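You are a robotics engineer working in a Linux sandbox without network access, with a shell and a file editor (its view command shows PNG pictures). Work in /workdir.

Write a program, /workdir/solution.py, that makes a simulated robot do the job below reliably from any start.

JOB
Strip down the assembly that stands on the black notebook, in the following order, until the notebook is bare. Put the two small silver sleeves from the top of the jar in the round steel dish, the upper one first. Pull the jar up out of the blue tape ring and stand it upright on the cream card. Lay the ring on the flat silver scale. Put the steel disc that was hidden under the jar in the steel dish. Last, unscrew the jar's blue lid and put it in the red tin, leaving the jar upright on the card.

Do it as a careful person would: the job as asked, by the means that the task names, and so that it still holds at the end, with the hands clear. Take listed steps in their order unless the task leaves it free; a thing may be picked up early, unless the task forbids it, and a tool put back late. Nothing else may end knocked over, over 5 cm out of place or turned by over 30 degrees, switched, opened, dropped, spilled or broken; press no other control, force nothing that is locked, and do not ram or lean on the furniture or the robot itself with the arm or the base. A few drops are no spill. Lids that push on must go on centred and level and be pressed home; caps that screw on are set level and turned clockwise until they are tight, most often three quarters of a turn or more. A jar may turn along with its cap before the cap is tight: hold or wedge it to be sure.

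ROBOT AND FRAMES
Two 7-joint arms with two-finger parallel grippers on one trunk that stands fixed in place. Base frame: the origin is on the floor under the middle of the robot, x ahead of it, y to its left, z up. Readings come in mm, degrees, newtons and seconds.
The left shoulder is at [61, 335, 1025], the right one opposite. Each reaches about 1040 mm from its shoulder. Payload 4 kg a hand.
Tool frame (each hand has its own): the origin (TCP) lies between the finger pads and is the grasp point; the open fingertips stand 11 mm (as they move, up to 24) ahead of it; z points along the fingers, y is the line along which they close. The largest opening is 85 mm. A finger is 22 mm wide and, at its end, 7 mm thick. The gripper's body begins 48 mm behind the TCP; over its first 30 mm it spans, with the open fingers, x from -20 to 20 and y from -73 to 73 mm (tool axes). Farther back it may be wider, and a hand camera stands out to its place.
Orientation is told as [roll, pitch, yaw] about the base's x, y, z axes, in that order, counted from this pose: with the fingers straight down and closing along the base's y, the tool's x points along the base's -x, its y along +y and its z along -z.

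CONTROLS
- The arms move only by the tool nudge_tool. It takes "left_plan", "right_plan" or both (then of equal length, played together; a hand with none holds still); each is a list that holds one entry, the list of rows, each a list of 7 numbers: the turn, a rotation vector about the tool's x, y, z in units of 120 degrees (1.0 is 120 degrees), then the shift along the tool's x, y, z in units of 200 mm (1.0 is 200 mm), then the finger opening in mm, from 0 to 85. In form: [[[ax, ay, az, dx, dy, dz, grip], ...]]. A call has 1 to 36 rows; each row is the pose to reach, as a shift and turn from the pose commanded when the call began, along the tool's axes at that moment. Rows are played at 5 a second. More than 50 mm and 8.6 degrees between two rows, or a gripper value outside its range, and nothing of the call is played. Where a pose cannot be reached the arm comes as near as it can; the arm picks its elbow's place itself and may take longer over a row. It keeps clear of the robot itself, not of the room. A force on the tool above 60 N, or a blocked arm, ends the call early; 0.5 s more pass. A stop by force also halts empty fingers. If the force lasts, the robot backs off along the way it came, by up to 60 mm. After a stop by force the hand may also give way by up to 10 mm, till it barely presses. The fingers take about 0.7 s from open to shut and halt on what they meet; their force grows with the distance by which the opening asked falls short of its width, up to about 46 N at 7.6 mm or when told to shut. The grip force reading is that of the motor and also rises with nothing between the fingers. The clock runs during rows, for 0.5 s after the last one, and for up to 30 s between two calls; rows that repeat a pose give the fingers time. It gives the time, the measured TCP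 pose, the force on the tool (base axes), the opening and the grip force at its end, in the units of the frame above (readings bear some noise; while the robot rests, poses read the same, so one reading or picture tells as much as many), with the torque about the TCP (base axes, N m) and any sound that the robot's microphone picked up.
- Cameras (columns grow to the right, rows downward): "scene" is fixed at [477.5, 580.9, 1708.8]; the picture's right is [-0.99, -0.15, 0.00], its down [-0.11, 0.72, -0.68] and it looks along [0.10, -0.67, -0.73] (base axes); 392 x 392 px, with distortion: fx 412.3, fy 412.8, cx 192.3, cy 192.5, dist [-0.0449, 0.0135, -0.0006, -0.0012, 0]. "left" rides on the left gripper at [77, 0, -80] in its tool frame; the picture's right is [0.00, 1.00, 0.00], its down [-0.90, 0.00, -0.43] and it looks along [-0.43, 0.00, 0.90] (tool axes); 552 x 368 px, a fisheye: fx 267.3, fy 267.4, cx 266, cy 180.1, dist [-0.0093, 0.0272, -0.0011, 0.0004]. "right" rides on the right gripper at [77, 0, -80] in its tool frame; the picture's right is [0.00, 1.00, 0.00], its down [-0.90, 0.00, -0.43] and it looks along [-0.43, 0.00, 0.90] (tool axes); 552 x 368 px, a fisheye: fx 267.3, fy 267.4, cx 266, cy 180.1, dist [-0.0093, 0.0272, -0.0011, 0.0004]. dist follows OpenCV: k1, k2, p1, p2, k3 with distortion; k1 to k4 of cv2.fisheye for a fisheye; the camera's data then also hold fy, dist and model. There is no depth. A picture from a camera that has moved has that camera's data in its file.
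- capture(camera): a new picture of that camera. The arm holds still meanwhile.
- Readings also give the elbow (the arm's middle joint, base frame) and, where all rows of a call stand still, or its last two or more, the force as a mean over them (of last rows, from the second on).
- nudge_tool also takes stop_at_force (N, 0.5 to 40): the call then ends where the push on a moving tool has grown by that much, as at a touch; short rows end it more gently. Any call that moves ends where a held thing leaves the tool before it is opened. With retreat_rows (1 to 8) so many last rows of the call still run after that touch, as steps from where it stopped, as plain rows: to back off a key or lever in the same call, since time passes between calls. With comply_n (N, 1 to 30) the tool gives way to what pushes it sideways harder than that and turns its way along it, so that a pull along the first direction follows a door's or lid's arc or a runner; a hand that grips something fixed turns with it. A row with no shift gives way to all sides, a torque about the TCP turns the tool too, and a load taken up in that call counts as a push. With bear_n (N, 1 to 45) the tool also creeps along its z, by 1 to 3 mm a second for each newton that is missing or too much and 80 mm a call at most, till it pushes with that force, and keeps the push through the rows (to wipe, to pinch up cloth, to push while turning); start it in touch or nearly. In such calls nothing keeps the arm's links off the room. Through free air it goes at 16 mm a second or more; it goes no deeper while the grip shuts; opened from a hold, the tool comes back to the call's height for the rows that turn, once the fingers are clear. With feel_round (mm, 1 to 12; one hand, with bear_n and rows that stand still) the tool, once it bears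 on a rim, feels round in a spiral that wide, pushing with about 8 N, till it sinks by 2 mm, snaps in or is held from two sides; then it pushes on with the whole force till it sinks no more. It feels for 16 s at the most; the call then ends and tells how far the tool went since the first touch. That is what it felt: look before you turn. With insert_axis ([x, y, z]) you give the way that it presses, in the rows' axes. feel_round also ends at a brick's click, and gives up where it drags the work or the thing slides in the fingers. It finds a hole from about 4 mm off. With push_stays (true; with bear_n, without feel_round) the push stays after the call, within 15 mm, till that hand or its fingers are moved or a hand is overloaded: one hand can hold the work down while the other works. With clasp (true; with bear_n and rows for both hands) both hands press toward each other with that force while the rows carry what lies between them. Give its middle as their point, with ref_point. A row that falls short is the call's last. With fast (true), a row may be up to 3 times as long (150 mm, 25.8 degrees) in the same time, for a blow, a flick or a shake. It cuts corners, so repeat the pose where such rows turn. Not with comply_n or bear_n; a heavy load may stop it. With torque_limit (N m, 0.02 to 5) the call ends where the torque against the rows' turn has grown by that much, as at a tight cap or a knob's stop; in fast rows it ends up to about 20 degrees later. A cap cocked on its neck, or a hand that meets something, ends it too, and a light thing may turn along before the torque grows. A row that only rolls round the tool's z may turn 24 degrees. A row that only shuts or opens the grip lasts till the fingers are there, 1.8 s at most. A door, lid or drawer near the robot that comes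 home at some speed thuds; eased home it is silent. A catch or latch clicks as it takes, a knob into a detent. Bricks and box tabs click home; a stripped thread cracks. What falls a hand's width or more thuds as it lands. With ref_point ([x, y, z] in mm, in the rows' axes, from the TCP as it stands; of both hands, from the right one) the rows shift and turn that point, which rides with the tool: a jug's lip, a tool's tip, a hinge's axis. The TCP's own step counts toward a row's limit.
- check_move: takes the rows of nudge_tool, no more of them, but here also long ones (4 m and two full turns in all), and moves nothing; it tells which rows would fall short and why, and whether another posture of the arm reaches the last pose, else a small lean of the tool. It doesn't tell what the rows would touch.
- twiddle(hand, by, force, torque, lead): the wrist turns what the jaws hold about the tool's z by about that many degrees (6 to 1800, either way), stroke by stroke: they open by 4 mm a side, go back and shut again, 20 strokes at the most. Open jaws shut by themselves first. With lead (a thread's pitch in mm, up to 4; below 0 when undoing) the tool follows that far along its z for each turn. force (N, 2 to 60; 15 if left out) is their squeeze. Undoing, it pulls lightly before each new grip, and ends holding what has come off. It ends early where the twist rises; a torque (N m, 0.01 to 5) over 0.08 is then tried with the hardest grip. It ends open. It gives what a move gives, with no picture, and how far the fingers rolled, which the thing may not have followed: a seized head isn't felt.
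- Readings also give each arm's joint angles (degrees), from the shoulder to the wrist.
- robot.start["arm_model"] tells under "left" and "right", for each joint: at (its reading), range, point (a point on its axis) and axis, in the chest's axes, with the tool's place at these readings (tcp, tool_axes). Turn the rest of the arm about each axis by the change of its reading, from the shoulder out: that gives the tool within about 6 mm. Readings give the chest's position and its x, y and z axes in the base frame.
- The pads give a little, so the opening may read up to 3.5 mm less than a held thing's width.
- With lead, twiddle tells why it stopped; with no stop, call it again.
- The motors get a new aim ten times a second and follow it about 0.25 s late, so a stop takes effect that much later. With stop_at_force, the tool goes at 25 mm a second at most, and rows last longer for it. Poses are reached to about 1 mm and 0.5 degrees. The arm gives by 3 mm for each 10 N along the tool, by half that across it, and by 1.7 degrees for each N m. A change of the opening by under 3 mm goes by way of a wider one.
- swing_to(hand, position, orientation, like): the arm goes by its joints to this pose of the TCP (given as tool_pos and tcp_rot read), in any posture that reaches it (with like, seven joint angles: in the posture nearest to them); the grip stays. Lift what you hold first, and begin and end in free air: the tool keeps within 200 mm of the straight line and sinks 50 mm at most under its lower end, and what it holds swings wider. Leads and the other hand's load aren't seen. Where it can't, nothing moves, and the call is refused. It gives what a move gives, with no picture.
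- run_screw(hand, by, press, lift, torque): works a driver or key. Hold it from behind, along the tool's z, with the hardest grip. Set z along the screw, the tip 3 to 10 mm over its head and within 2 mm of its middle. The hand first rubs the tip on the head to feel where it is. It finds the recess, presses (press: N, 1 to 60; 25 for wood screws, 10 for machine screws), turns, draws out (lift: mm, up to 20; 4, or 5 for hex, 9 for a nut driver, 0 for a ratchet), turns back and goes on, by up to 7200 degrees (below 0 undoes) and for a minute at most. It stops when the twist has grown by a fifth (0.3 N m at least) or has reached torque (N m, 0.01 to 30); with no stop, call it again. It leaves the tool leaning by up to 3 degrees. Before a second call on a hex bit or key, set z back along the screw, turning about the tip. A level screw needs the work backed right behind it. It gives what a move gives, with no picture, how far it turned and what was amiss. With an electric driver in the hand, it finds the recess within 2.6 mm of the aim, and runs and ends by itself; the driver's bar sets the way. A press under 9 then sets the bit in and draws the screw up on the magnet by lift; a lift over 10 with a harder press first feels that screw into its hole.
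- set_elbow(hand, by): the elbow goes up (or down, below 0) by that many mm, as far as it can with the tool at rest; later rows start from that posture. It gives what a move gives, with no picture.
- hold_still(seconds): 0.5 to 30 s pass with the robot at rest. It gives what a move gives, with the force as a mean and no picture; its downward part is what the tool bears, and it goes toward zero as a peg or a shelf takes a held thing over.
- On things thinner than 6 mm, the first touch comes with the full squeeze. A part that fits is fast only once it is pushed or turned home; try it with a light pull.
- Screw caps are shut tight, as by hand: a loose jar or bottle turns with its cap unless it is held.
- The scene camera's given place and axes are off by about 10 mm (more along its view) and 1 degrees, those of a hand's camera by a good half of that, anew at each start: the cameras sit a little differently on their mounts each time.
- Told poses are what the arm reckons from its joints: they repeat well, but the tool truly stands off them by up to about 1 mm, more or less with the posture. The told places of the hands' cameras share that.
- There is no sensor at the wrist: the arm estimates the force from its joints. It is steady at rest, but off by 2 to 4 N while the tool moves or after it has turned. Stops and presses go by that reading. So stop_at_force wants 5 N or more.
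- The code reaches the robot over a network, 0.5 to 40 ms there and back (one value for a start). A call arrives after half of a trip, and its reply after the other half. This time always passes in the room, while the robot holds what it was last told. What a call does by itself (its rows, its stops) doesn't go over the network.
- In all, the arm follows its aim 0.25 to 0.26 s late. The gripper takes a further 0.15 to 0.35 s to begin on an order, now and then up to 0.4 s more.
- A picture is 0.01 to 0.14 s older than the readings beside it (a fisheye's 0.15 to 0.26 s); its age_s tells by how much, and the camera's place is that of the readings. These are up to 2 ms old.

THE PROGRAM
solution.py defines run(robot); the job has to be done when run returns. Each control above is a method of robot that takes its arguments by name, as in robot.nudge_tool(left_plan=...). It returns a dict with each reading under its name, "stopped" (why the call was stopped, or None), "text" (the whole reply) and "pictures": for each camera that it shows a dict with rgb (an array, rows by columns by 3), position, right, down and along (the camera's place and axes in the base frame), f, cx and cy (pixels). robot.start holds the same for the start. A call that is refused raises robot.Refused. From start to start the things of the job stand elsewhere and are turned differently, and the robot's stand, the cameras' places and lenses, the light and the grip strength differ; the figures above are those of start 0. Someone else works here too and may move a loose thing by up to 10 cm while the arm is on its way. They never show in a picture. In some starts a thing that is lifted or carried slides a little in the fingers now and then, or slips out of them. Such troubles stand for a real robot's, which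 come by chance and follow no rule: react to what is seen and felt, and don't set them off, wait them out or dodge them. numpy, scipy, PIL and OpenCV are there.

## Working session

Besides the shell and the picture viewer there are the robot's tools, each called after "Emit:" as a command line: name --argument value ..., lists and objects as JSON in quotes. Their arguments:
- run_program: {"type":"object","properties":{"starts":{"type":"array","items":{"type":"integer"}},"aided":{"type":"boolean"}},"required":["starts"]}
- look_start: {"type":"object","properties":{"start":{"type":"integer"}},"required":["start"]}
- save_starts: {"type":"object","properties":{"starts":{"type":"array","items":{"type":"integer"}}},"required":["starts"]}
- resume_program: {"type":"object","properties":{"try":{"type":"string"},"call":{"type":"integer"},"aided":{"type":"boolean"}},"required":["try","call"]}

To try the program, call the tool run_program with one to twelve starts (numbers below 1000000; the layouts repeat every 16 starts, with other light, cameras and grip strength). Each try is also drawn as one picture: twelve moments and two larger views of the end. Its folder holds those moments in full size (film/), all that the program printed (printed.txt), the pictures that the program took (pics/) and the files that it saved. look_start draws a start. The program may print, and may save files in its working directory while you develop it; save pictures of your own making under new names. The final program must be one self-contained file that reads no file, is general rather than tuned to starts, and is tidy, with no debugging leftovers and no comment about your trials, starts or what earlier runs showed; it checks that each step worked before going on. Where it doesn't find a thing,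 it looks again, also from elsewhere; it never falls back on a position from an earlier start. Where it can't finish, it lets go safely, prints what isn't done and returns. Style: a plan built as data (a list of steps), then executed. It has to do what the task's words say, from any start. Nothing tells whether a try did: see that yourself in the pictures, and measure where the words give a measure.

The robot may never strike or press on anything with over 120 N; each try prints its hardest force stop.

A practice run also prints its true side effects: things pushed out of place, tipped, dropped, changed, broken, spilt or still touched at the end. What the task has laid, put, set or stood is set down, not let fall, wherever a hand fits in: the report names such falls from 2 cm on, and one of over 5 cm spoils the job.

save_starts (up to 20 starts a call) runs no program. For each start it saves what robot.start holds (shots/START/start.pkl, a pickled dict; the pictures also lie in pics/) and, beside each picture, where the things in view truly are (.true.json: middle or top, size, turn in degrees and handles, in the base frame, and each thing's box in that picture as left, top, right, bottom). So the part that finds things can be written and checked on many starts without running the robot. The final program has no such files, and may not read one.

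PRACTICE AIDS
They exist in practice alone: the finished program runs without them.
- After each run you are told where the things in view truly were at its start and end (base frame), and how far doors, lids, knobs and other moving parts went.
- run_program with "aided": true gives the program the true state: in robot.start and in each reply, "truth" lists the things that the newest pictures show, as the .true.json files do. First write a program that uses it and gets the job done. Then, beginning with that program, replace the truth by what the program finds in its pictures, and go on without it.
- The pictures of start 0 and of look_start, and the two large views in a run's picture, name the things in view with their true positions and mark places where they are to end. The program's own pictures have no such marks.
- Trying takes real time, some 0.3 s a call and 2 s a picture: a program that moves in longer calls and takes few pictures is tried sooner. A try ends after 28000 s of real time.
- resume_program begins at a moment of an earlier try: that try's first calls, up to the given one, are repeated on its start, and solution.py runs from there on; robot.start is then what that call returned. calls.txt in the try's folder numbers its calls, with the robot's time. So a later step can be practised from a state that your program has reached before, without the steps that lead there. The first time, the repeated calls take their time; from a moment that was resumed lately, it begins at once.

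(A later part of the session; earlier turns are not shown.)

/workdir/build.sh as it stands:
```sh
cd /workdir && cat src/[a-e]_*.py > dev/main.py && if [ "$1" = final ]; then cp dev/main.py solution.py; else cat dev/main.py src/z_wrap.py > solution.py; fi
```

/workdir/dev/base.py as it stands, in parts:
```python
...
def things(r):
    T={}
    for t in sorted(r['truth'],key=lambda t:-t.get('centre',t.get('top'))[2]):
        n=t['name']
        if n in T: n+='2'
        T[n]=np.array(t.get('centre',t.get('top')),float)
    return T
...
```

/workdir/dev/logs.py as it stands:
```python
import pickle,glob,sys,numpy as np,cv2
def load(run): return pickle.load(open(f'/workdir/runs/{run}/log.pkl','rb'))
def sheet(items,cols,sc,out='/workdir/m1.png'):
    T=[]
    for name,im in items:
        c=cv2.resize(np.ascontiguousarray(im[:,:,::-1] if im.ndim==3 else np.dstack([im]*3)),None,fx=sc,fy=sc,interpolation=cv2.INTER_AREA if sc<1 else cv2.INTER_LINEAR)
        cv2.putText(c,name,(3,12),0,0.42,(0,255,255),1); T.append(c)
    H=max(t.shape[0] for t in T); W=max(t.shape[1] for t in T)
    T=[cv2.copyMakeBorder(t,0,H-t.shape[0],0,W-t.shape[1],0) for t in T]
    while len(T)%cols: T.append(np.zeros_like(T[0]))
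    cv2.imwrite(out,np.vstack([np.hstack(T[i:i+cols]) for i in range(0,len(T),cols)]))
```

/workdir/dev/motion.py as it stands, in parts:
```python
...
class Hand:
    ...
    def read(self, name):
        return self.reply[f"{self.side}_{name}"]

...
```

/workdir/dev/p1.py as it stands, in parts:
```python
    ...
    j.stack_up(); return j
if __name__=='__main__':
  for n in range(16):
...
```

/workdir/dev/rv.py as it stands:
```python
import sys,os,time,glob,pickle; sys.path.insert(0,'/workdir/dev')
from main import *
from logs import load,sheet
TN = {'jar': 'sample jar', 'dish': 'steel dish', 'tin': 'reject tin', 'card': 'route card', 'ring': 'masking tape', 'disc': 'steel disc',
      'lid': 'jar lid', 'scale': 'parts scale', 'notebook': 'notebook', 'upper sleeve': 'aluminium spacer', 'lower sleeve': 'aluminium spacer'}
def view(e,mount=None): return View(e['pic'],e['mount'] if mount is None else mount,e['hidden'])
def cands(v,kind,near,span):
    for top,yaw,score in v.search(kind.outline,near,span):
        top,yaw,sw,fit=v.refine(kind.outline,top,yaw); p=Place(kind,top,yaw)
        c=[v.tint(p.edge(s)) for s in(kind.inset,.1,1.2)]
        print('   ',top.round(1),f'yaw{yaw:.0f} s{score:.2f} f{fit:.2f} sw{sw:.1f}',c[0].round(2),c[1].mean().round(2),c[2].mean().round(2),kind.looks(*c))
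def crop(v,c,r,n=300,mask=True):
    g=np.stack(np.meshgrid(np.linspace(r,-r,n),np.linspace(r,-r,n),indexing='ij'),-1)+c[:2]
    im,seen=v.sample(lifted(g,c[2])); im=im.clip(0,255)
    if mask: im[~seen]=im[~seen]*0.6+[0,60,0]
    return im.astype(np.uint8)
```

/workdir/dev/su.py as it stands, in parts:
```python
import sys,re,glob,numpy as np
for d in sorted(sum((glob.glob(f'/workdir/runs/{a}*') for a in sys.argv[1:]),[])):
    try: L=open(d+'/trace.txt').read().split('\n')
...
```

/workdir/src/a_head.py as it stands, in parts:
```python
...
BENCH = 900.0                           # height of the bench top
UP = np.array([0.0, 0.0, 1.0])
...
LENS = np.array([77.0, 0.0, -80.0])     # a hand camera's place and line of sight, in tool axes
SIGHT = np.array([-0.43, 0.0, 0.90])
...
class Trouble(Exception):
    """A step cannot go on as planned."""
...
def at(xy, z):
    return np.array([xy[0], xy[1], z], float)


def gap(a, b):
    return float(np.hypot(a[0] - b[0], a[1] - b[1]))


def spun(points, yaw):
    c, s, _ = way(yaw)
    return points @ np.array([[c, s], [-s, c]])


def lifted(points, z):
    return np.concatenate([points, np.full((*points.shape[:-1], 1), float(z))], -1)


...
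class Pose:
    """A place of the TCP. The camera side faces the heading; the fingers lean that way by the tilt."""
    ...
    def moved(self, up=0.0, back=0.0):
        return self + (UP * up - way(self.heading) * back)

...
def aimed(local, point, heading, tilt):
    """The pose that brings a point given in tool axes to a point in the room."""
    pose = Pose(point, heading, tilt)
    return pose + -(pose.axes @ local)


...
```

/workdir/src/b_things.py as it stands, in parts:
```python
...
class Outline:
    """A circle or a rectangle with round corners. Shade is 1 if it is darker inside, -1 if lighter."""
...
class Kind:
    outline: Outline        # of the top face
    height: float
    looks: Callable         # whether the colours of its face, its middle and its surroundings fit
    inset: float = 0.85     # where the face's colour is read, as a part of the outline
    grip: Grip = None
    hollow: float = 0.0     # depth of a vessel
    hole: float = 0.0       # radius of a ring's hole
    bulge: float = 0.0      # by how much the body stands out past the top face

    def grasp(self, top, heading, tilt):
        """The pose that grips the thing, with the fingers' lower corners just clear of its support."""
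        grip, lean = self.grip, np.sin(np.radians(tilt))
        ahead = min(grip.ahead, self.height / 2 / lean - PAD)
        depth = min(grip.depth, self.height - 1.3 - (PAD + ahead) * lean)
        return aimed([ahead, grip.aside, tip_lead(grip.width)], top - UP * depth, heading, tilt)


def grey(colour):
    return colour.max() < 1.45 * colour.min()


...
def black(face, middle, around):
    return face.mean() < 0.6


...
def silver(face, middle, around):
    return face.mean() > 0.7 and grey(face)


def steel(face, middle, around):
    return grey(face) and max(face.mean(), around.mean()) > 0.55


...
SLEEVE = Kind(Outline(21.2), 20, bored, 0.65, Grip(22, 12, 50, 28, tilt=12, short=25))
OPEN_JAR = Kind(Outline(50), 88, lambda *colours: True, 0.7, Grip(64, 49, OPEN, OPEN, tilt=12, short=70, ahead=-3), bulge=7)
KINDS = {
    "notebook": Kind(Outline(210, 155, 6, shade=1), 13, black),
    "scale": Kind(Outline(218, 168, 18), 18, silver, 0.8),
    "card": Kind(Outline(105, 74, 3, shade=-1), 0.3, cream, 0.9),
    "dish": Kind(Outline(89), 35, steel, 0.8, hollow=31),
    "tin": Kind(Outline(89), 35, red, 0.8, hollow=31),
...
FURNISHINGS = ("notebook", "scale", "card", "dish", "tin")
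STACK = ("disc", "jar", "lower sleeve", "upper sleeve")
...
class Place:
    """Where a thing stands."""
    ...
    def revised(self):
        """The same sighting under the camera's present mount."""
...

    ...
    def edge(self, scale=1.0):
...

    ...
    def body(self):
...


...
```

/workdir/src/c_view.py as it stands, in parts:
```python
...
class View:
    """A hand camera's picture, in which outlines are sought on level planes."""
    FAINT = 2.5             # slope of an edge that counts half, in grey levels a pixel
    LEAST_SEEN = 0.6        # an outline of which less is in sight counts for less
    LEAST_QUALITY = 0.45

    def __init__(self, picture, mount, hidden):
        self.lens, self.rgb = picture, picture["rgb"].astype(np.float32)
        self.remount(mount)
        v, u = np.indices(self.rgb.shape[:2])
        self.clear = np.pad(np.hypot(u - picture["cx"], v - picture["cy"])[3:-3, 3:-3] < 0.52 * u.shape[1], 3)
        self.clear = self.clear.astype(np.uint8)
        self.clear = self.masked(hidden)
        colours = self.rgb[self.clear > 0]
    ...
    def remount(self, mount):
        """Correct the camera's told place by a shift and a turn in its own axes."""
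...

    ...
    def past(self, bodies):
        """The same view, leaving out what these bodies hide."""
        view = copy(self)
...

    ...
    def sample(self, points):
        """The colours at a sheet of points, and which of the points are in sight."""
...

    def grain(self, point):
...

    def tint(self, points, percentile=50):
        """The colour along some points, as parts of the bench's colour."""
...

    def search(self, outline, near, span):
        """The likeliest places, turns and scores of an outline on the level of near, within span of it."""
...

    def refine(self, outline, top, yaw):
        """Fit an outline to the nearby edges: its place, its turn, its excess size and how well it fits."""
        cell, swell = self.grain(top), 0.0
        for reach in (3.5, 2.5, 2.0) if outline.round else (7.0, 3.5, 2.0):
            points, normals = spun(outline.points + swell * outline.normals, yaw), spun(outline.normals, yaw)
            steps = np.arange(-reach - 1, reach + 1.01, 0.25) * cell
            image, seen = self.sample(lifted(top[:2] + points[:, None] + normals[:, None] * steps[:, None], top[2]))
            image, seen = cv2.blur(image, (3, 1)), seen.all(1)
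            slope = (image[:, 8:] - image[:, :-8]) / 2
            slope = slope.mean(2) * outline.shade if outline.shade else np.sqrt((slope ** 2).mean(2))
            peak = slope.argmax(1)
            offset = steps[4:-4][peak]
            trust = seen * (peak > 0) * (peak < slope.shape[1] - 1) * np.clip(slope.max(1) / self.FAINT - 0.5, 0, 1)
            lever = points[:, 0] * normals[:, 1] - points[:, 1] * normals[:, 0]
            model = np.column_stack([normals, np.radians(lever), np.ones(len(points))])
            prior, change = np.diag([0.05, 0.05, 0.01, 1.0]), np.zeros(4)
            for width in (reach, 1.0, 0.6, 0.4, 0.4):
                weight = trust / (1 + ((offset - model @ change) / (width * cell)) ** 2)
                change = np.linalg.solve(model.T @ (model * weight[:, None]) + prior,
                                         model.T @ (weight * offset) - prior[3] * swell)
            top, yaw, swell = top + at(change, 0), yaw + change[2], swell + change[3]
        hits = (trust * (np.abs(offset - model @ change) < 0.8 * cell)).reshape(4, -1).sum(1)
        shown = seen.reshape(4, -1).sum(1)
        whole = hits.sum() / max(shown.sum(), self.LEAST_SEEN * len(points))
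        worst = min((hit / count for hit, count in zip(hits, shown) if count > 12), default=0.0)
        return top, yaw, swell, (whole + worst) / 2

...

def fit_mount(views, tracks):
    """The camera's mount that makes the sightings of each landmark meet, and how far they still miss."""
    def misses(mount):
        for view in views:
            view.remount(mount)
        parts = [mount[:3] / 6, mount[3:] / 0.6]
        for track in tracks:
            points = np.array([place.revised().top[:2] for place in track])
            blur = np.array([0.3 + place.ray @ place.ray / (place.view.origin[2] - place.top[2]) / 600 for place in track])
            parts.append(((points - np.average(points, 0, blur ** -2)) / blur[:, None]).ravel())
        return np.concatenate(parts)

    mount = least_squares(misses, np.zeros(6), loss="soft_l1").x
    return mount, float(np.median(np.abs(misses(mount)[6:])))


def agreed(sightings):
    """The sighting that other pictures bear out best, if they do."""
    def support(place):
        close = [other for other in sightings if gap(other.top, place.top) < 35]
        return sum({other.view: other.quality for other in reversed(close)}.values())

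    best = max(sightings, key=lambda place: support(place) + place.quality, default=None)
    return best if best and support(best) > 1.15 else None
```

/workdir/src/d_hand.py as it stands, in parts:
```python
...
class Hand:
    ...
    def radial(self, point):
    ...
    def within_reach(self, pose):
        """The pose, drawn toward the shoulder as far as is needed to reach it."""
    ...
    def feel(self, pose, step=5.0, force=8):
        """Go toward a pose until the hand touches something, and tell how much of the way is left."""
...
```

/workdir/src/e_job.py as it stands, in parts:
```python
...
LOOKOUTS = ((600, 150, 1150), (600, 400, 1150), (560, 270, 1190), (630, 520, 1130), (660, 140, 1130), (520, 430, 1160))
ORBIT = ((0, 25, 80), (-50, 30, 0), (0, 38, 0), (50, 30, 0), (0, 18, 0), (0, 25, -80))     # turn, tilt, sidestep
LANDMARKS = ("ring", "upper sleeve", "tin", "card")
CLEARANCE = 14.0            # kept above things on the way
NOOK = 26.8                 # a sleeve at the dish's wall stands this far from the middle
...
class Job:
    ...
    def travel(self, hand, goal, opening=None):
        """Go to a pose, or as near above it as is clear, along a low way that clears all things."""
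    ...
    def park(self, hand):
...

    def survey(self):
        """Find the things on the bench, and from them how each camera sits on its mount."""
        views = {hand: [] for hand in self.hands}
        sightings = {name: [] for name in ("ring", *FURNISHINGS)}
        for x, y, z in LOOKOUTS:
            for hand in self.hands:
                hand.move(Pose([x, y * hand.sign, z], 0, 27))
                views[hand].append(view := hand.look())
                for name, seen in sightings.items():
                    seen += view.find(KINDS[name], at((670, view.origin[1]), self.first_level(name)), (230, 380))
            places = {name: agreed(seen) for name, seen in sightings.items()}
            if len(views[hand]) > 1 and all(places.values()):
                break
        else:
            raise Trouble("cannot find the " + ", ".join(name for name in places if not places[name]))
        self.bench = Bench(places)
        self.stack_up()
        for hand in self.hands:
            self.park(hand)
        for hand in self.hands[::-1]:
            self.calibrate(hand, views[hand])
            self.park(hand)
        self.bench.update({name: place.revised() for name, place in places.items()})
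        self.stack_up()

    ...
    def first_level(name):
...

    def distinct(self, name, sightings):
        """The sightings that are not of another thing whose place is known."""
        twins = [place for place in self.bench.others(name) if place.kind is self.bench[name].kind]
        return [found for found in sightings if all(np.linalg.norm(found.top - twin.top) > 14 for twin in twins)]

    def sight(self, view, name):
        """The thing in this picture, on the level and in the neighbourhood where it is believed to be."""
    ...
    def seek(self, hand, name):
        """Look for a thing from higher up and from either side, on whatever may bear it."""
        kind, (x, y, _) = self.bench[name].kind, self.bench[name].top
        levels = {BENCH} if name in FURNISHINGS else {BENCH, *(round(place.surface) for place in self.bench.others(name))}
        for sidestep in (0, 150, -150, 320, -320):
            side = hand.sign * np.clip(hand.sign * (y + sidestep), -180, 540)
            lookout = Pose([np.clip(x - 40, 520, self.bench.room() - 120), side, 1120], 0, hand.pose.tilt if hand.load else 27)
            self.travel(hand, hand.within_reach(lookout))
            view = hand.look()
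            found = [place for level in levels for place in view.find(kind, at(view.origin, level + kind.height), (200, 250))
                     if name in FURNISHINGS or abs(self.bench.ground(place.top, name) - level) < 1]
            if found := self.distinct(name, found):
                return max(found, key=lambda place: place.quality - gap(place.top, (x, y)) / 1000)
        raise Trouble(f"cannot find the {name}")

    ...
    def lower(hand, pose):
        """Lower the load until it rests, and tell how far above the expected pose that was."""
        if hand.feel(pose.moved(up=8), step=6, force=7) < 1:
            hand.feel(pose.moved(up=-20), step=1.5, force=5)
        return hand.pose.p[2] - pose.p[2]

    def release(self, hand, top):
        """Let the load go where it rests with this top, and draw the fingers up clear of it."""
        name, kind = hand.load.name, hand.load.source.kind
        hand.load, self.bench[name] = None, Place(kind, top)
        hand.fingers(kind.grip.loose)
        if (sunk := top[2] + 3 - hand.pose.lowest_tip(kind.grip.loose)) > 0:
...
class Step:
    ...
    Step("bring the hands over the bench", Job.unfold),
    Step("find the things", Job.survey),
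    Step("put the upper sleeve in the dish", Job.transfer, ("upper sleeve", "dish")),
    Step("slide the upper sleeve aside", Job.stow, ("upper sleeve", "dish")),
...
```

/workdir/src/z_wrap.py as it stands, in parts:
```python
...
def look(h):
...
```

View /workdir/m1.png

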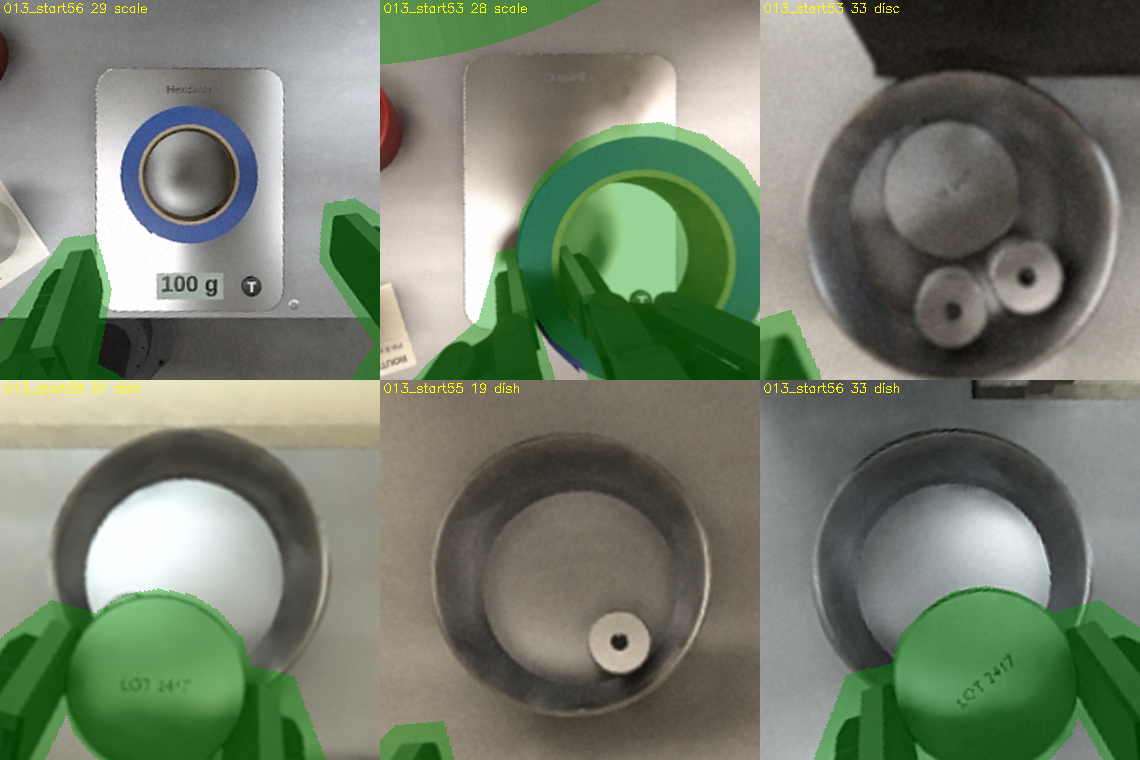

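```bash
cd /workdir && python3 - <<'EOF'
s=open('src/c_view.py').read()
a=s.index('    def refine('); b=s.index('def fit_mount')
s=s[:a]+'''    def slopes(self, outline, top, yaw, swell, steps):
        """How the picture changes across and along an outline at some steps off it, and what of it is in sight."""
        points, normals = spun(outline.points + swell * outline.normals, yaw), spun(outline.normals, yaw)
        probes, cell = top[:2] + points[:, None] + normals[:, None] * steps[:, None], self.grain(top)
        across, along = normals[:, None] * cell, spun(normals, 90)[:, None] * cell
        patch = [[self.sample(lifted(probes + i * across + j * along, top[2])) for j in (-1, 0, 1)] for i in (-1, 0, 1)]
        colours, seen = (np.array([[probe[k] for probe in row] for row in patch]) for k in (0, 1))
        return (colours[2] - colours[0]).mean(0) / 2, (colours[:, 2] - colours[:, 0]).mean(0) / 2, seen.all((0, 1, 3))

    def refine(self, outline, top, yaw):
        """Fit an outline to the nearby edges: its place, its turn and its excess size."""
        cell, swell = self.grain(top), 0.0
        for reach in (3.5, 2.5, 2.0) if outline.round else (6.0, 3.0, 2.0):
            steps = np.arange(-reach, reach + 0.01, 0.25) * cell
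            slope, _, seen = self.slopes(outline, top, yaw, swell, steps)
            slope = slope.mean(2) * outline.shade if outline.shade else np.sqrt((slope ** 2).mean(2))
            peak = slope.argmax(1)
            trust = seen * (peak > 0) * (peak < len(steps) - 1) * np.clip(slope.max(1) / self.FAINT - 0.5, 0, 1)
            lever = (spun(outline.points, 90) * outline.normals).sum(1)
            model = np.column_stack([spun(outline.normals, yaw), np.radians(lever), np.ones(len(lever))])
            prior, change = np.diag([0.05, 0.05, 0.01, 1.0]), np.zeros(4)
            for width in (reach, 1.0, 0.6, 0.4, 0.4):
                weight = trust / (1 + ((steps[peak] - model @ change) / (width * cell)) ** 2)
                change = np.linalg.solve(model.T @ (model * weight[:, None]) + prior,
                                         model.T @ (weight * steps[peak]) - prior[3] * swell)
            top, yaw, swell = top + at(change, 0), yaw + change[2], swell + change[3]
        return top, yaw, swell

    def rate(self, outline, top, yaw, swell):
        """How well edges run along an outline, on the whole and on its worst side, up to 1."""
        across, along, seen = self.slopes(outline, top, yaw, swell, np.array([-0.75, 0, 0.75]) * self.grain(top))
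        if outline.shade:
            across = np.maximum(across * outline.shade, 0)
        across, along = (across ** 2).mean(2), (along ** 2).mean(2)
        hits = (((across - 3 * along) / (across + 3 * along + self.FAINT ** 2)).max(1).clip(0) * seen).reshape(4, -1).sum(1)
        shown = seen.reshape(4, -1).sum(1)
        whole = hits.sum() / max(shown.sum(), self.LEAST_SEEN * len(seen))
        return (2 * whole + min((hit / count for hit, count in zip(hits, shown) if count > 12), default=0.0)) / 3

    def find(self, kind, near, span):
        """The sightings of a kind of thing whose top is on the level of near, the best first."""
        found = []
        for top, yaw, score in self.search(kind.outline, near, span):
            top, yaw, swell = self.refine(kind.outline, top, yaw)
            quality = (score + 2 * self.rate(kind.outline, top, yaw, swell)) / 3
            place = Place(kind, top, yaw, quality, self, (top - self.origin) @ self.axes)
            colours = self.tint(place.edge(kind.inset)), self.tint(place.edge(0.18), 15), self.tint(place.edge(1.2))
            if quality > self.LEAST_QUALITY and abs(swell) < 2 + 0.02 * kind.outline.size and kind.looks(*colours):
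                found.append(place)
        return sorted(found, key=lambda place: -place.quality)


'''+s[b:]
open('src/c_view.py','w').write(s)
EOF
sh build.sh; cat > dev/v1.py <<'EOF'
import sys; sys.path.insert(0,'/workdir/dev')
from rv import *
import collections
from multiprocessing import Pool
def job(r):
    L=load(r); out=[]
    M={e['side']:e['mount'] for e in L}
    if not M['left'].any(): return out
    T={t['name']:t for e in L[:16] for t in e['truth'] if t['name'] in('steel dish','reject tin','route card','parts scale','notebook','masking tape')}
    for i,e in enumerate(L):
        v0=view(e,M[e['side']]); todo=[]
        if i<4: todo=[(n,KINDS[n],at((670,v0.origin[1]),Job.first_level(n)),(230,380),[T[TN[n]]],'far') for n in('ring',*FURNISHINGS) if TN[n] in T]
        for n,b,f in e['sights']:
            k=OPEN_JAR if n=='jar' and b[2]<990 else KINDS[n]
            todo.append((n,k,b,130,[t for t in e['truth'] if t['name']==TN[n]],'near'))
        for n,k,near,span,ts,tag in todo:
            v=v0
            if n=='card' and tag=='near' and not e['load']: v=v0.past([Place(KINDS['jar'],at(near,991)).body()])
            for top,yaw,score in v.search(k.outline,near,span):
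                top,yaw,sw=v.refine(k.outline,top,yaw); p=Place(k,top,yaw); rt=v.rate(k.outline,top,yaw,sw)
                c=v.tint(p.edge(k.inset)),v.tint(p.edge(.18),15),v.tint(p.edge(1.2))
                d=min([gap(top,t['centre']) for t in ts],default=gap(top,near))
                out.append((n.split()[-1],tag,d,r[-7:],i,score,rt,sw,k.looks(*c),c[0].mean(),c[2].mean()))
    return out
if __name__=='__main__':
    runs=[d.split('/')[-1] for a in sys.argv[1:] for d in sorted(glob.glob(f'/workdir/runs/{a}*'))]
    O=sum(Pool(2).map(job,runs),[]); G=collections.defaultdict(list)
    for o in O: G[o[0],o[1]].append(o)
    f=lambda o:f'{o[3][-2:]}#{o[4]} s{o[5]:.2f} r{o[6]:.2f} w{o[7]:.1f}'+('' if o[8] else f' COL{o[9]:.2f}')
    for k,g in sorted(G.items()):
        q=lambda o:(o[5]+2*o[6])/3; best={}
        for o in g:
            if o[2]<(8 if k[1]=='far' else 4) and q(o)>q(best.get(o[3:5],(0,)*7)): best[o[3:5]]=o
        tr=sorted(best.values(),key=q); fa=sorted([o for o in g if o[2]>=8 and o[8] and abs(o[7])<2+.02*KINDS.get(k[0],SLEEVE).outline.size],key=lambda o:-q(o))
        print(k,len(tr),'q',np.percentile([q(o) for o in tr],[0,10,50]).round(2),'err',np.percentile([o[2] for o in tr],[50,100]).round(1),'colfail',sum(not o[8] for o in tr),'T:',*map(f,tr[:2]),'|F:',*map(f,fa[:2]))
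EOF
time python3 dev/v1.py 012 013
```

```text
('card', 'far') 15 q [0.86 0.91 0.96] err [1. 6.] colfail 0 T: 53#0 s0.92 r0.83 w0.5 53#1 s0.97 r0.87 w0.4 |F: 56#0 s0.65 r0.74 w-0.0 56#1 s0.78 r0.53 w0.5
('card', 'near') 18 q [0.79 0.83 0.9 ] err [0.6 1.2] colfail 0 T: 53#40 s0.86 r0.76 w0.2 53#26 s0.89 r0.80 w0.3 |F: 55#38 s0.78 r0.74 w0.4 55#26 s0.77 r0.73 w0.4
('disc', 'near') 13 q [0.78 0.79 0.9 ] err [0.9 1.4] colfail 1 T: 53#33 s0.71 r0.81 w-0.7 COL0.54 53#34 s0.72 r0.81 w-0.7 |F: 59#32 s0.49 r0.48 w0.1 56#34 s0.48 r0.39 w-0.1
('dish', 'far') 13 q [0.74 0.77 0.81] err [1.3 2.1] colfail 0 T: 56#2 s0.69 r0.76 w-1.6 56#0 s0.74 r0.77 w-1.9 |F: 60#0 s0.54 r0.66 w-2.9 48#2 s0.47 r0.61 w-2.6
('dish', 'near') 48 q [0.74 0.8  0.85] err [1.1 2.5] colfail 0 T: 60#21 s0.76 r0.72 w-0.2 55#23 s0.72 r0.75 w-0.2 |F: 55#31 s0.45 r0.38 w-0.3 48#19 s0.37 r0.42 w-0.5
('jar', 'near') 36 q [0.66 0.77 0.92] err [0.9 2. ] colfail 0 T: 56#24 s0.69 r0.65 w0.4 60#24 s0.67 r0.67 w0.3 |F: 56#40 s0.74 r0.75 w-0.6 48#41 s0.75 r0.72 w0.7
('lid', 'near') 6 q [0.83 0.88 0.94] err [0.9 1.3] colfail 0 T: 60#37 s0.86 r0.81 w-0.1 56#39 s0.96 r0.91 w-0.3 |F: 53#39 s0.43 r0.30 w0.2 48#40 s0.38 r0.30 w0.5
('notebook', 'far') 15 q [0.67 0.71 0.74] err [1.3 7.9] colfail 0 T: 48#1 s0.91 r0.54 w-0.6 60#2 s0.85 r0.63 w0.1 |F: 59#1 s0.87 r0.72 w-0.5 55#1 s0.86 r0.71 w-0.1
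('ring', 'far') 17 q [0.52 0.56 0.61] err [0.8 1.7] colfail 0 T: 60#1 s0.61 r0.48 w0.2 53#1 s0.64 r0.51 w0.5 |F: 55#1 s0.47 r0.54 w-1.2 56#2 s0.46 r0.54 w-2.0
('ring', 'near') 12 q [0.82 0.88 0.91] err [0.9 1.5] colfail 0 T: 60#27 s0.86 r0.80 w0.3 56#27 s0.92 r0.86 w0.2 |F: 56#31 s0.35 r0.34 w0.3 53#30 s0.37 r0.28 w0.1
('scale', 'far') 15 q [0.61 0.68 0.79] err [1.2 2.7] colfail 0 T: 59#3 s0.68 r0.58 w-1.1 55#3 s0.68 r0.67 w0.1 |F: 60#0 s0.76 r0.61 w3.6 56#0 s0.73 r0.53 w2.7
('scale', 'near') 14 q [0.66 0.68 0.75] err [1.  1.8] colfail 1 T: 60#28 s0.65 r0.66 w-0.1 53#28 s0.75 r0.63 w0.0 COL0.69 |F: 48#32 s0.64 r0.51 w-0.4 55#29 s0.54 r0.51 w-0.7
('sleeve', 'near') 42 q [0.81 0.85 0.95] err [0.7 1.6] colfail 0 T: 48#35 s0.78 r0.82 w-0.1 53#33 s0.85 r0.79 w0.3 |F: 55#16 s0.54 r0.63 w0.5 55#20 s0.46 r0.56 w0.1
('tin', 'far') 18 q [0.75 0.88 0.93] err [1.1 1.5] colfail 0 T: 53#3 s0.48 r0.89 w0.1 60#3 s0.90 r0.87 w-0.1 |F: 48#3 s0.62 r0.58 w-1.9 59#0 s0.67 r0.53 w-0.3
('tin', 'near') 12 q [0.91 0.92 0.96] err [0.8 1.4] colfail 0 T: 60#36 s0.93 r0.90 w0.3 60#37 s0.93 r0.91 w0.3 |F: 53#38 s0.39 r0.35 w-0.3 59#36 s0.42 r0.32 w-0.1
real	1m5.338s
user	2m1.073s
sys	0m2.848s
```

```bash
cd /workdir && cat > dev/v2.py <<'EOF'
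import sys; sys.path.insert(0,'/workdir/dev')
from rv import *
import collections
from multiprocessing import Pool
SETS={'s+r':('upper sleeve','ring'),'s+r+t':('upper sleeve','ring','tin'),'all':('upper sleeve','ring','tin','card')}
def job(r):
    L=load(r); out=[]
    T={}
    for e in L[:24]:
        for t in e['truth']: T.setdefault(t['name'],t)
    A=np.array(T['masking tape']['centre'],float)
    for side in('left','right'):
        E=[e for e in L if e['side']==side and e['tag']=='find the things']
        if '51' in r: E=E[:12] if side=='right' else []
        if not E: continue
        vs=[view(e,np.zeros(6)) for e in [E[0]]+E[-6:]]
        pl={'upper sleeve':Place(SLEEVE,at(A+8,1056)),'ring':Place(KINDS['ring'],at(A+8,938)),'tin':Place(KINDS['tin'],at(T['reject tin']['centre'],935)),'card':Place(KINDS['card'],at(T['route card']['centre'],900.3))}
        def tracks(names): return [[f for v in vs for f in (v.past([Place(KINDS['jar'],at(A,1016)).body()]) if n=='ring' and 0 else v).find(pl[n].kind,pl[n].top,45)[:1] if f.quality>.55] for n in names]
        m0,_=fit_mount(vs,tracks(('upper sleeve',)))
        for k,names in SETS.items():
            for v in vs: v.remount(m0)
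            tk=tracks(names); m,miss=fit_mount(vs,[t for t in tk if len(t)>1]); errs=[]
            for e in L:
                if e['side']!=side: continue
                for n,b,f in e['sights']:
                    c=[t['centre'] for t in e['truth'] if t['name']==TN[n]]
                    if f and c and n not in('dish','scale'):
                        v=view(e); p=Place(SLEEVE,f[0],0,0,v,(f[0]-v.origin)@v.axes); v.remount(m); errs.append(min(gap(p.revised().top,x) for x in c))
            out.append((k,errs))
            if k=='s+r+t': print(r,side,m0.round(1),m.round(1),round(miss,2),[len(t) for t in tk])
    for e in L:
        for n,b,f in e['sights']:
            c=[t['centre'] for t in e['truth'] if t['name']=='steel dish']
            if n=='dish' and f and c:
                v=view(e); o=KINDS['dish'].outline; a,_,sw=v.refine(o,f[0],0); fl=Outline(74.4); b2,_,s2=v.refine(fl,at(a,904),0); q=v.rate(fl,b2,0,s2)
                out+=[('rim',[gap(a,c[0])]),('floor',[gap(b2,c[0])]),('both',[gap((a+b2)/2,c[0])]),('floorq',[q]),('floorsw',[s2]),('rimsw',[sw])]
    return out
if __name__=='__main__':
    runs=[d.split('/')[-1] for a in sys.argv[1:] for d in sorted(glob.glob(f'/workdir/runs/{a}*'))]
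    G=collections.defaultdict(list)
    for k,e in sum(Pool(2).map(job,runs),[]): G[k]+=e
    for k,e in G.items(): print(k,len(e),np.percentile(e,[0,10,50,90,100]).round(2))
EOF
python3 dev/v2.py 012 013
```

```text
012_start48 left [-0.4  0.9 -9.   0.1  0.4  0.4] [-0.6  1.1 -8.9  0.1  0.5  0.4] 0.08 [7, 7, 7]
012_start48 right [ 3.4 -0.9  2.1 -0.1  0.3 -0.6] [ 3.9 -2.6  2.4 -0.7  0.1 -0.6] 0.18 [7, 7, 7]
013_start55 left [ 2.3  7.6 -4.7 -0.1 -0.   0.1] [ 2.5  8.1 -4.7  0.1 -0.1  0.1] 0.11 [7, 7, 7]
013_start55 right [ 9.1  1.   5.7 -0.   0.2 -0.2] [ 9.7  1.7  5.6  0.2 -0.  -0.3] 0.12 [6, 7, 7]
013_start59 left [-3.2  0.1 -8.2  0.  -0.1 -0.3] [-3.3 -0.2 -8.1 -0.1 -0.1 -0.3] 0.15 [7, 7, 7]
013_start59 right [  1.    1.9 -11.   -0.   -0.    0.3] [  0.9   2.5 -11.1   0.2   0.1   0.3] 0.13 [7, 7, 7]
013_start51 right [-7.8 -3.5 18.3  0.1  0.1  0.6] [-7.9 -2.7 18.5  0.4  0.2  0.5] 0.15 [7, 7, 6]
013_start53 left [  0.4   2.6 -12.8   0.1  -0.    0.2] [ -0.1   3.7 -12.7   0.5   0.2   0.2] 0.12 [7, 7, 7]
013_start53 right [-8.1  0.9  2.8  0.  -0.2 -0.1] [-7.  -1.1  2.  -0.7 -0.5 -0.3] 0.31 [6, 6, 7]
013_start56 left [-1.4  1.   3.4 -0.2 -0.1  0.1] [-1.9  1.4  3.4 -0.   0.1  0.1] 0.09 [7, 7, 7]
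013_start56 right [-8.  -0.9  5.3  0.1  0.6  0.1] [-8.4 -0.4  4.9  0.3  0.8 -0. ] 0.15 [7, 7, 6]
013_start60 left [ 5.1 -2.4  9.6  0.   0.1 -0. ] [ 4.6 -2.7  9.7 -0.1  0.3 -0. ] 0.13 [7, 7, 3]
013_start60 right [ 0.4  0.7  8.4 -0.   0.4  0.2] [-0.  -0.7  8.2 -0.6  0.5  0.2] 0.16 [7, 6, 6]
s+r 152 [0.04 0.31 0.72 1.19 1.85]
s+r+t 152 [0.04 0.31 0.72 1.18 1.96]
all 152 [0.07 0.28 0.72 1.22 2.  ]
rim 48 [0.3  0.45 1.09 2.   2.57]
floor 48 [0.03 0.33 0.74 1.12 1.29]
both 48 [0.08 0.39 0.83 1.5  1.8 ]
floorq 48 [0.32 0.46 0.72 0.91 0.98]
floorsw 48 [-0.55 -0.43 -0.36 -0.27 -0.2 ]
rimsw 48 [-1.52 -0.98 -0.28  0.24  0.36]
```

```bash
cd /workdir && python3 - <<'EOF'
s=open('src/c_view.py').read()
s=s.replace("    LEAST_QUALITY = 0.45\n","")
a=s.index('    def find('); b=s.index('def fit_mount')
s=s[:a]+'''    def find(self, kind, near, span, least=0.57):
        """The sightings of a kind of thing whose top is on the level of near, the best first."""
        found = []
        for top, yaw, score in self.search(kind.outline, near, span):
            top, yaw, swell = self.refine(kind.outline, top, yaw)
            quality = (score + 2 * self.rate(kind.outline, top, yaw, swell)) / 3
            if quality < least or abs(swell) > 2 + 0.02 * kind.outline.size:
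                continue
            if kind.floor:
                floor = self.refine(kind.floor, top - UP * kind.hollow, 0.0)
                top = at(floor[0], top[2]) if gap(floor[0], top) < 3.5 and self.rate(kind.floor, *floor) > 0.3 else top
            place = Place(kind, top, yaw, quality, self, (top - self.origin) @ self.axes)
            if kind.looks(self.tint(place.edge(kind.inset)), self.tint(place.edge(0.18), 15), self.tint(place.edge(1.2))):
                found.append(place)
        return sorted(found, key=lambda place: -place.quality)


'''+s[b:]
s=s.replace('''        close = [other for other in sightings if gap(other.top, place.top) < 35]
        return sum({other.view: other.quality for other in reversed(close)}.values())
''','''        close = sorted((other for other in sightings if gap(other.top, place.top) < tolerance), key=lambda other: other.quality)
        return sum({other.view: other.quality for other in close}.values())
''').replace("def agreed(sightings):","def agreed(sightings, tolerance):").replace("support(best) > 1.15","support(best) > 1.0")
open('src/c_view.py','w').write(s)

s=open('src/b_things.py').read()
s=s.replace('''    hole: float = 0.0 ''','''    floor: Outline = None   # of a vessel whose rim shows more than one edge
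    hole: float = 0.0 ''')
s=s.replace('''    return face.mean() > 0.7 and grey(face)


def steel(face, middle, around):
    return grey(face) and max(face.mean(), around.mean()) > 0.55
''','''    return face.mean() > 0.45 and grey(face)


def steel(face, middle, around):
    return grey(face)


def steel_on_bench(face, middle, around):
    return grey(face) and around.mean() > 0.55
''').replace("35, steel, 0.8, hollow=31)","35, steel_on_bench, 0.8, hollow=31, floor=Outline(73.7))").replace("face.mean() < 0.6","face.mean() < 0.75 * around.mean()")
open('src/b_things.py','w').write(s)

s=open('src/e_job.py').read()
s=s.replace('LANDMARKS = ("ring", "upper sleeve", "tin", "card")\n','')
a=s.index('    def survey('); b=s.index('    def distinct(')
s=s[:a]+'''    def scout(self, names, find, tolerance):
        """Take pictures from one lookout after another, until several agree on each of the things."""
        sightings = {name: [] for name in names}
        for x, y, z in LOOKOUTS:
            for hand in self.hands:
                self.travel(hand, Pose([x, y * hand.sign, z], 0, 27))
                view = hand.look()
                for name in names:
                    sightings[name] += find(view, name)
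            places = {name: agreed(sightings[name], tolerance) for name in names}
            if all(places.values()):
                return self.bench.update(places)
        raise Trouble("cannot find the " + ", ".join(name for name in names if not places[name]))

    def find_assembly(self):
        """Find the ring. The cameras' heights are not known well yet, so it is sought on three levels."""
        level = BENCH + KINDS["notebook"].height + KINDS["ring"].height

        def find(view, name):
            return [place for error in (-17, 0, 17) for place in view.sweep(KINDS[name], level + error, least=0.42)]

        self.scout(["ring"], find, 50)
        self.stack_up(at(self.bench["ring"].top, level))

    def stack_up(self, top):
        """Note the ring with this top, and the things that stand on each other inside it."""
        self.bench["ring"] = Place(KINDS["ring"], top)
        level = self.bench["ring"].base
        for name in STACK:
            level += KINDS[name].height
            self.bench[name] = Place(KINDS[name], at(top, level))

    def calibrate(self):
        """Learn how each camera sits on its mount, from pictures of the assembly taken all round it."""
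        if not self.bench:
            self.find_assembly()
        stack, self.bench = self.bench, self.bench
        for hand, other in (self.hands[::-1], self.hands):
            self.park(other)
            middle, views = self.bench["jar"].top, []
            for turn, tilt, sidestep in ORBIT:
                pose = aimed(LENS + SIGHT * 210 + [0, sidestep * hand.sign, 0], middle, hand.radial(middle) + turn, tilt)
                self.travel(hand, hand.within_reach(pose))
                views.append(hand.look())
            for names in (["upper sleeve"], ["upper sleeve", "ring"]):
                tracks = [[found for view in views for found in view.find(place.kind, place.top, 50, least=0.5)[:1]]
                          for place in map(self.bench.get, names)]
                hand.mount, miss = fit_mount(views, tracks) if min(map(len, tracks)) > 3 else (np.zeros(6), np.inf)
            if miss > 0.6:
                raise Trouble(f"the {hand.side} camera's pictures of the assembly do not agree")
            self.stack_up(np.median([place.revised().top for place in tracks[1]], axis=0))

    def find_goals(self):
        def find(view, name):
            found = view.sweep(KINDS[name], BENCH + KINDS[name].height)
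            return [place for place in found if (gap(place.top, self.bench["ring"].top) < 70) == (name == "notebook")]

        self.scout(FURNISHINGS, find, 12)

'''+s[b:]
s=s.replace('''        if not self.bench:
            self.find_assembly()
        stack, self.bench = self.bench, self.bench
''','''        self.find_assembly()
''').replace('''"""Learn how each camera sits on its mount, from pictures of the assembly taken all round it."""''','''"""Find the assembly, and learn from pictures taken round it how each camera sits on its mount."""''')
s=s.replace('''    Step("find the things", Job.survey),
''','''    Step("find the assembly", Job.calibrate),
    Step("find where its parts are to go", Job.find_goals),
''')
s=s.replace('''        if hand.feel(pose.moved(up=8), step=6, force=7) < 1:
            hand.feel(pose.moved(up=-20), step=1.5, force=5)
        return hand.pose.p[2] - pose.p[2]
''','''        hand.feel(pose.moved(up=8), step=6, force=7)
        for _ in range(3):
            before = hand.pose.p[2]
            hand.feel(pose.moved(up=-20), step=1.5, force=5)
            # A touch that comes early counts only if it comes again at the same height.
            if hand.pose.p[2] < pose.p[2] + 2 or hand.pose.p[2] > before - 2 and before != pose.p[2] + 8:
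                break
        return hand.pose.p[2] - pose.p[2]
''')
s=s.replace('''        hand.feel(pose.moved(up=8), step=6, force=7)
        for _ in range(3):
            before = hand.pose.p[2]
            hand.feel(pose.moved(up=-20), step=1.5, force=5)
            # A touch that comes early counts only if it comes again at the same height.
            if hand.pose.p[2] < pose.p[2] + 2 or hand.pose.p[2] > before - 2 and before != pose.p[2] + 8:
                break
        return hand.pose.p[2] - pose.p[2]
''','''        early = hand.feel(pose.moved(up=8), step=6, force=7) + 8
        for _ in range(3):
            hand.feel(pose.moved(up=-20), step=1.5, force=5)
            early, before = hand.pose.p[2] - pose.p[2], early
            # A touch that comes early counts only if it comes again at the same height.
            if early < 2 or before != 8 and early > before - 2:
                break
        return early
''')
s=s.replace('''            found = [place for level in levels for place in view.find(kind, at(view.origin, level + kind.height), (200, 250))''','''            found = [place for level in levels for place in view.sweep(kind, level + kind.height, 250)''')
open('src/e_job.py','w').write(s)

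s=open('src/c_view.py').read()
s=s.replace('''        return sorted(found, key=lambda place: -place.quality)

''','''        return sorted(found, key=lambda place: -place.quality)

    def sweep(self, kind, level, sideways=380, least=0.57):
        """The sightings on a level anywhere across the depth of the bench."""
        return self.find(kind, at((670, self.origin[1]), level), (230, sideways), least)

''',1)
open('src/c_view.py','w').write(s)
s=open('src/z_wrap.py').read()
s=s.replace("Job.survey","Job.find_goals")
open('src/z_wrap.py','w').write(s)
EOF
sh build.sh; grep -n "def lower" -A12 src/e_job.py
```

```text
230:    def lower(hand, pose):
231-        """Lower the load until it rests, and tell how far above the expected pose that was."""
232-        early = hand.feel(pose.moved(up=8), step=6, force=7) + 8
233-        for _ in range(3):
234-            hand.feel(pose.moved(up=-20), step=1.5, force=5)
235-            early, before = hand.pose.p[2] - pose.p[2], early
236-            # A touch that comes early counts only if it comes again at the same height.
237-            if early < 2 or before != 8 and early > before - 2:
238-                break
239-        return early
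240-
241-    def release(self, hand, top):
242-        """Let the load go where it rests with this top, and draw the fingers up clear of it."""
```

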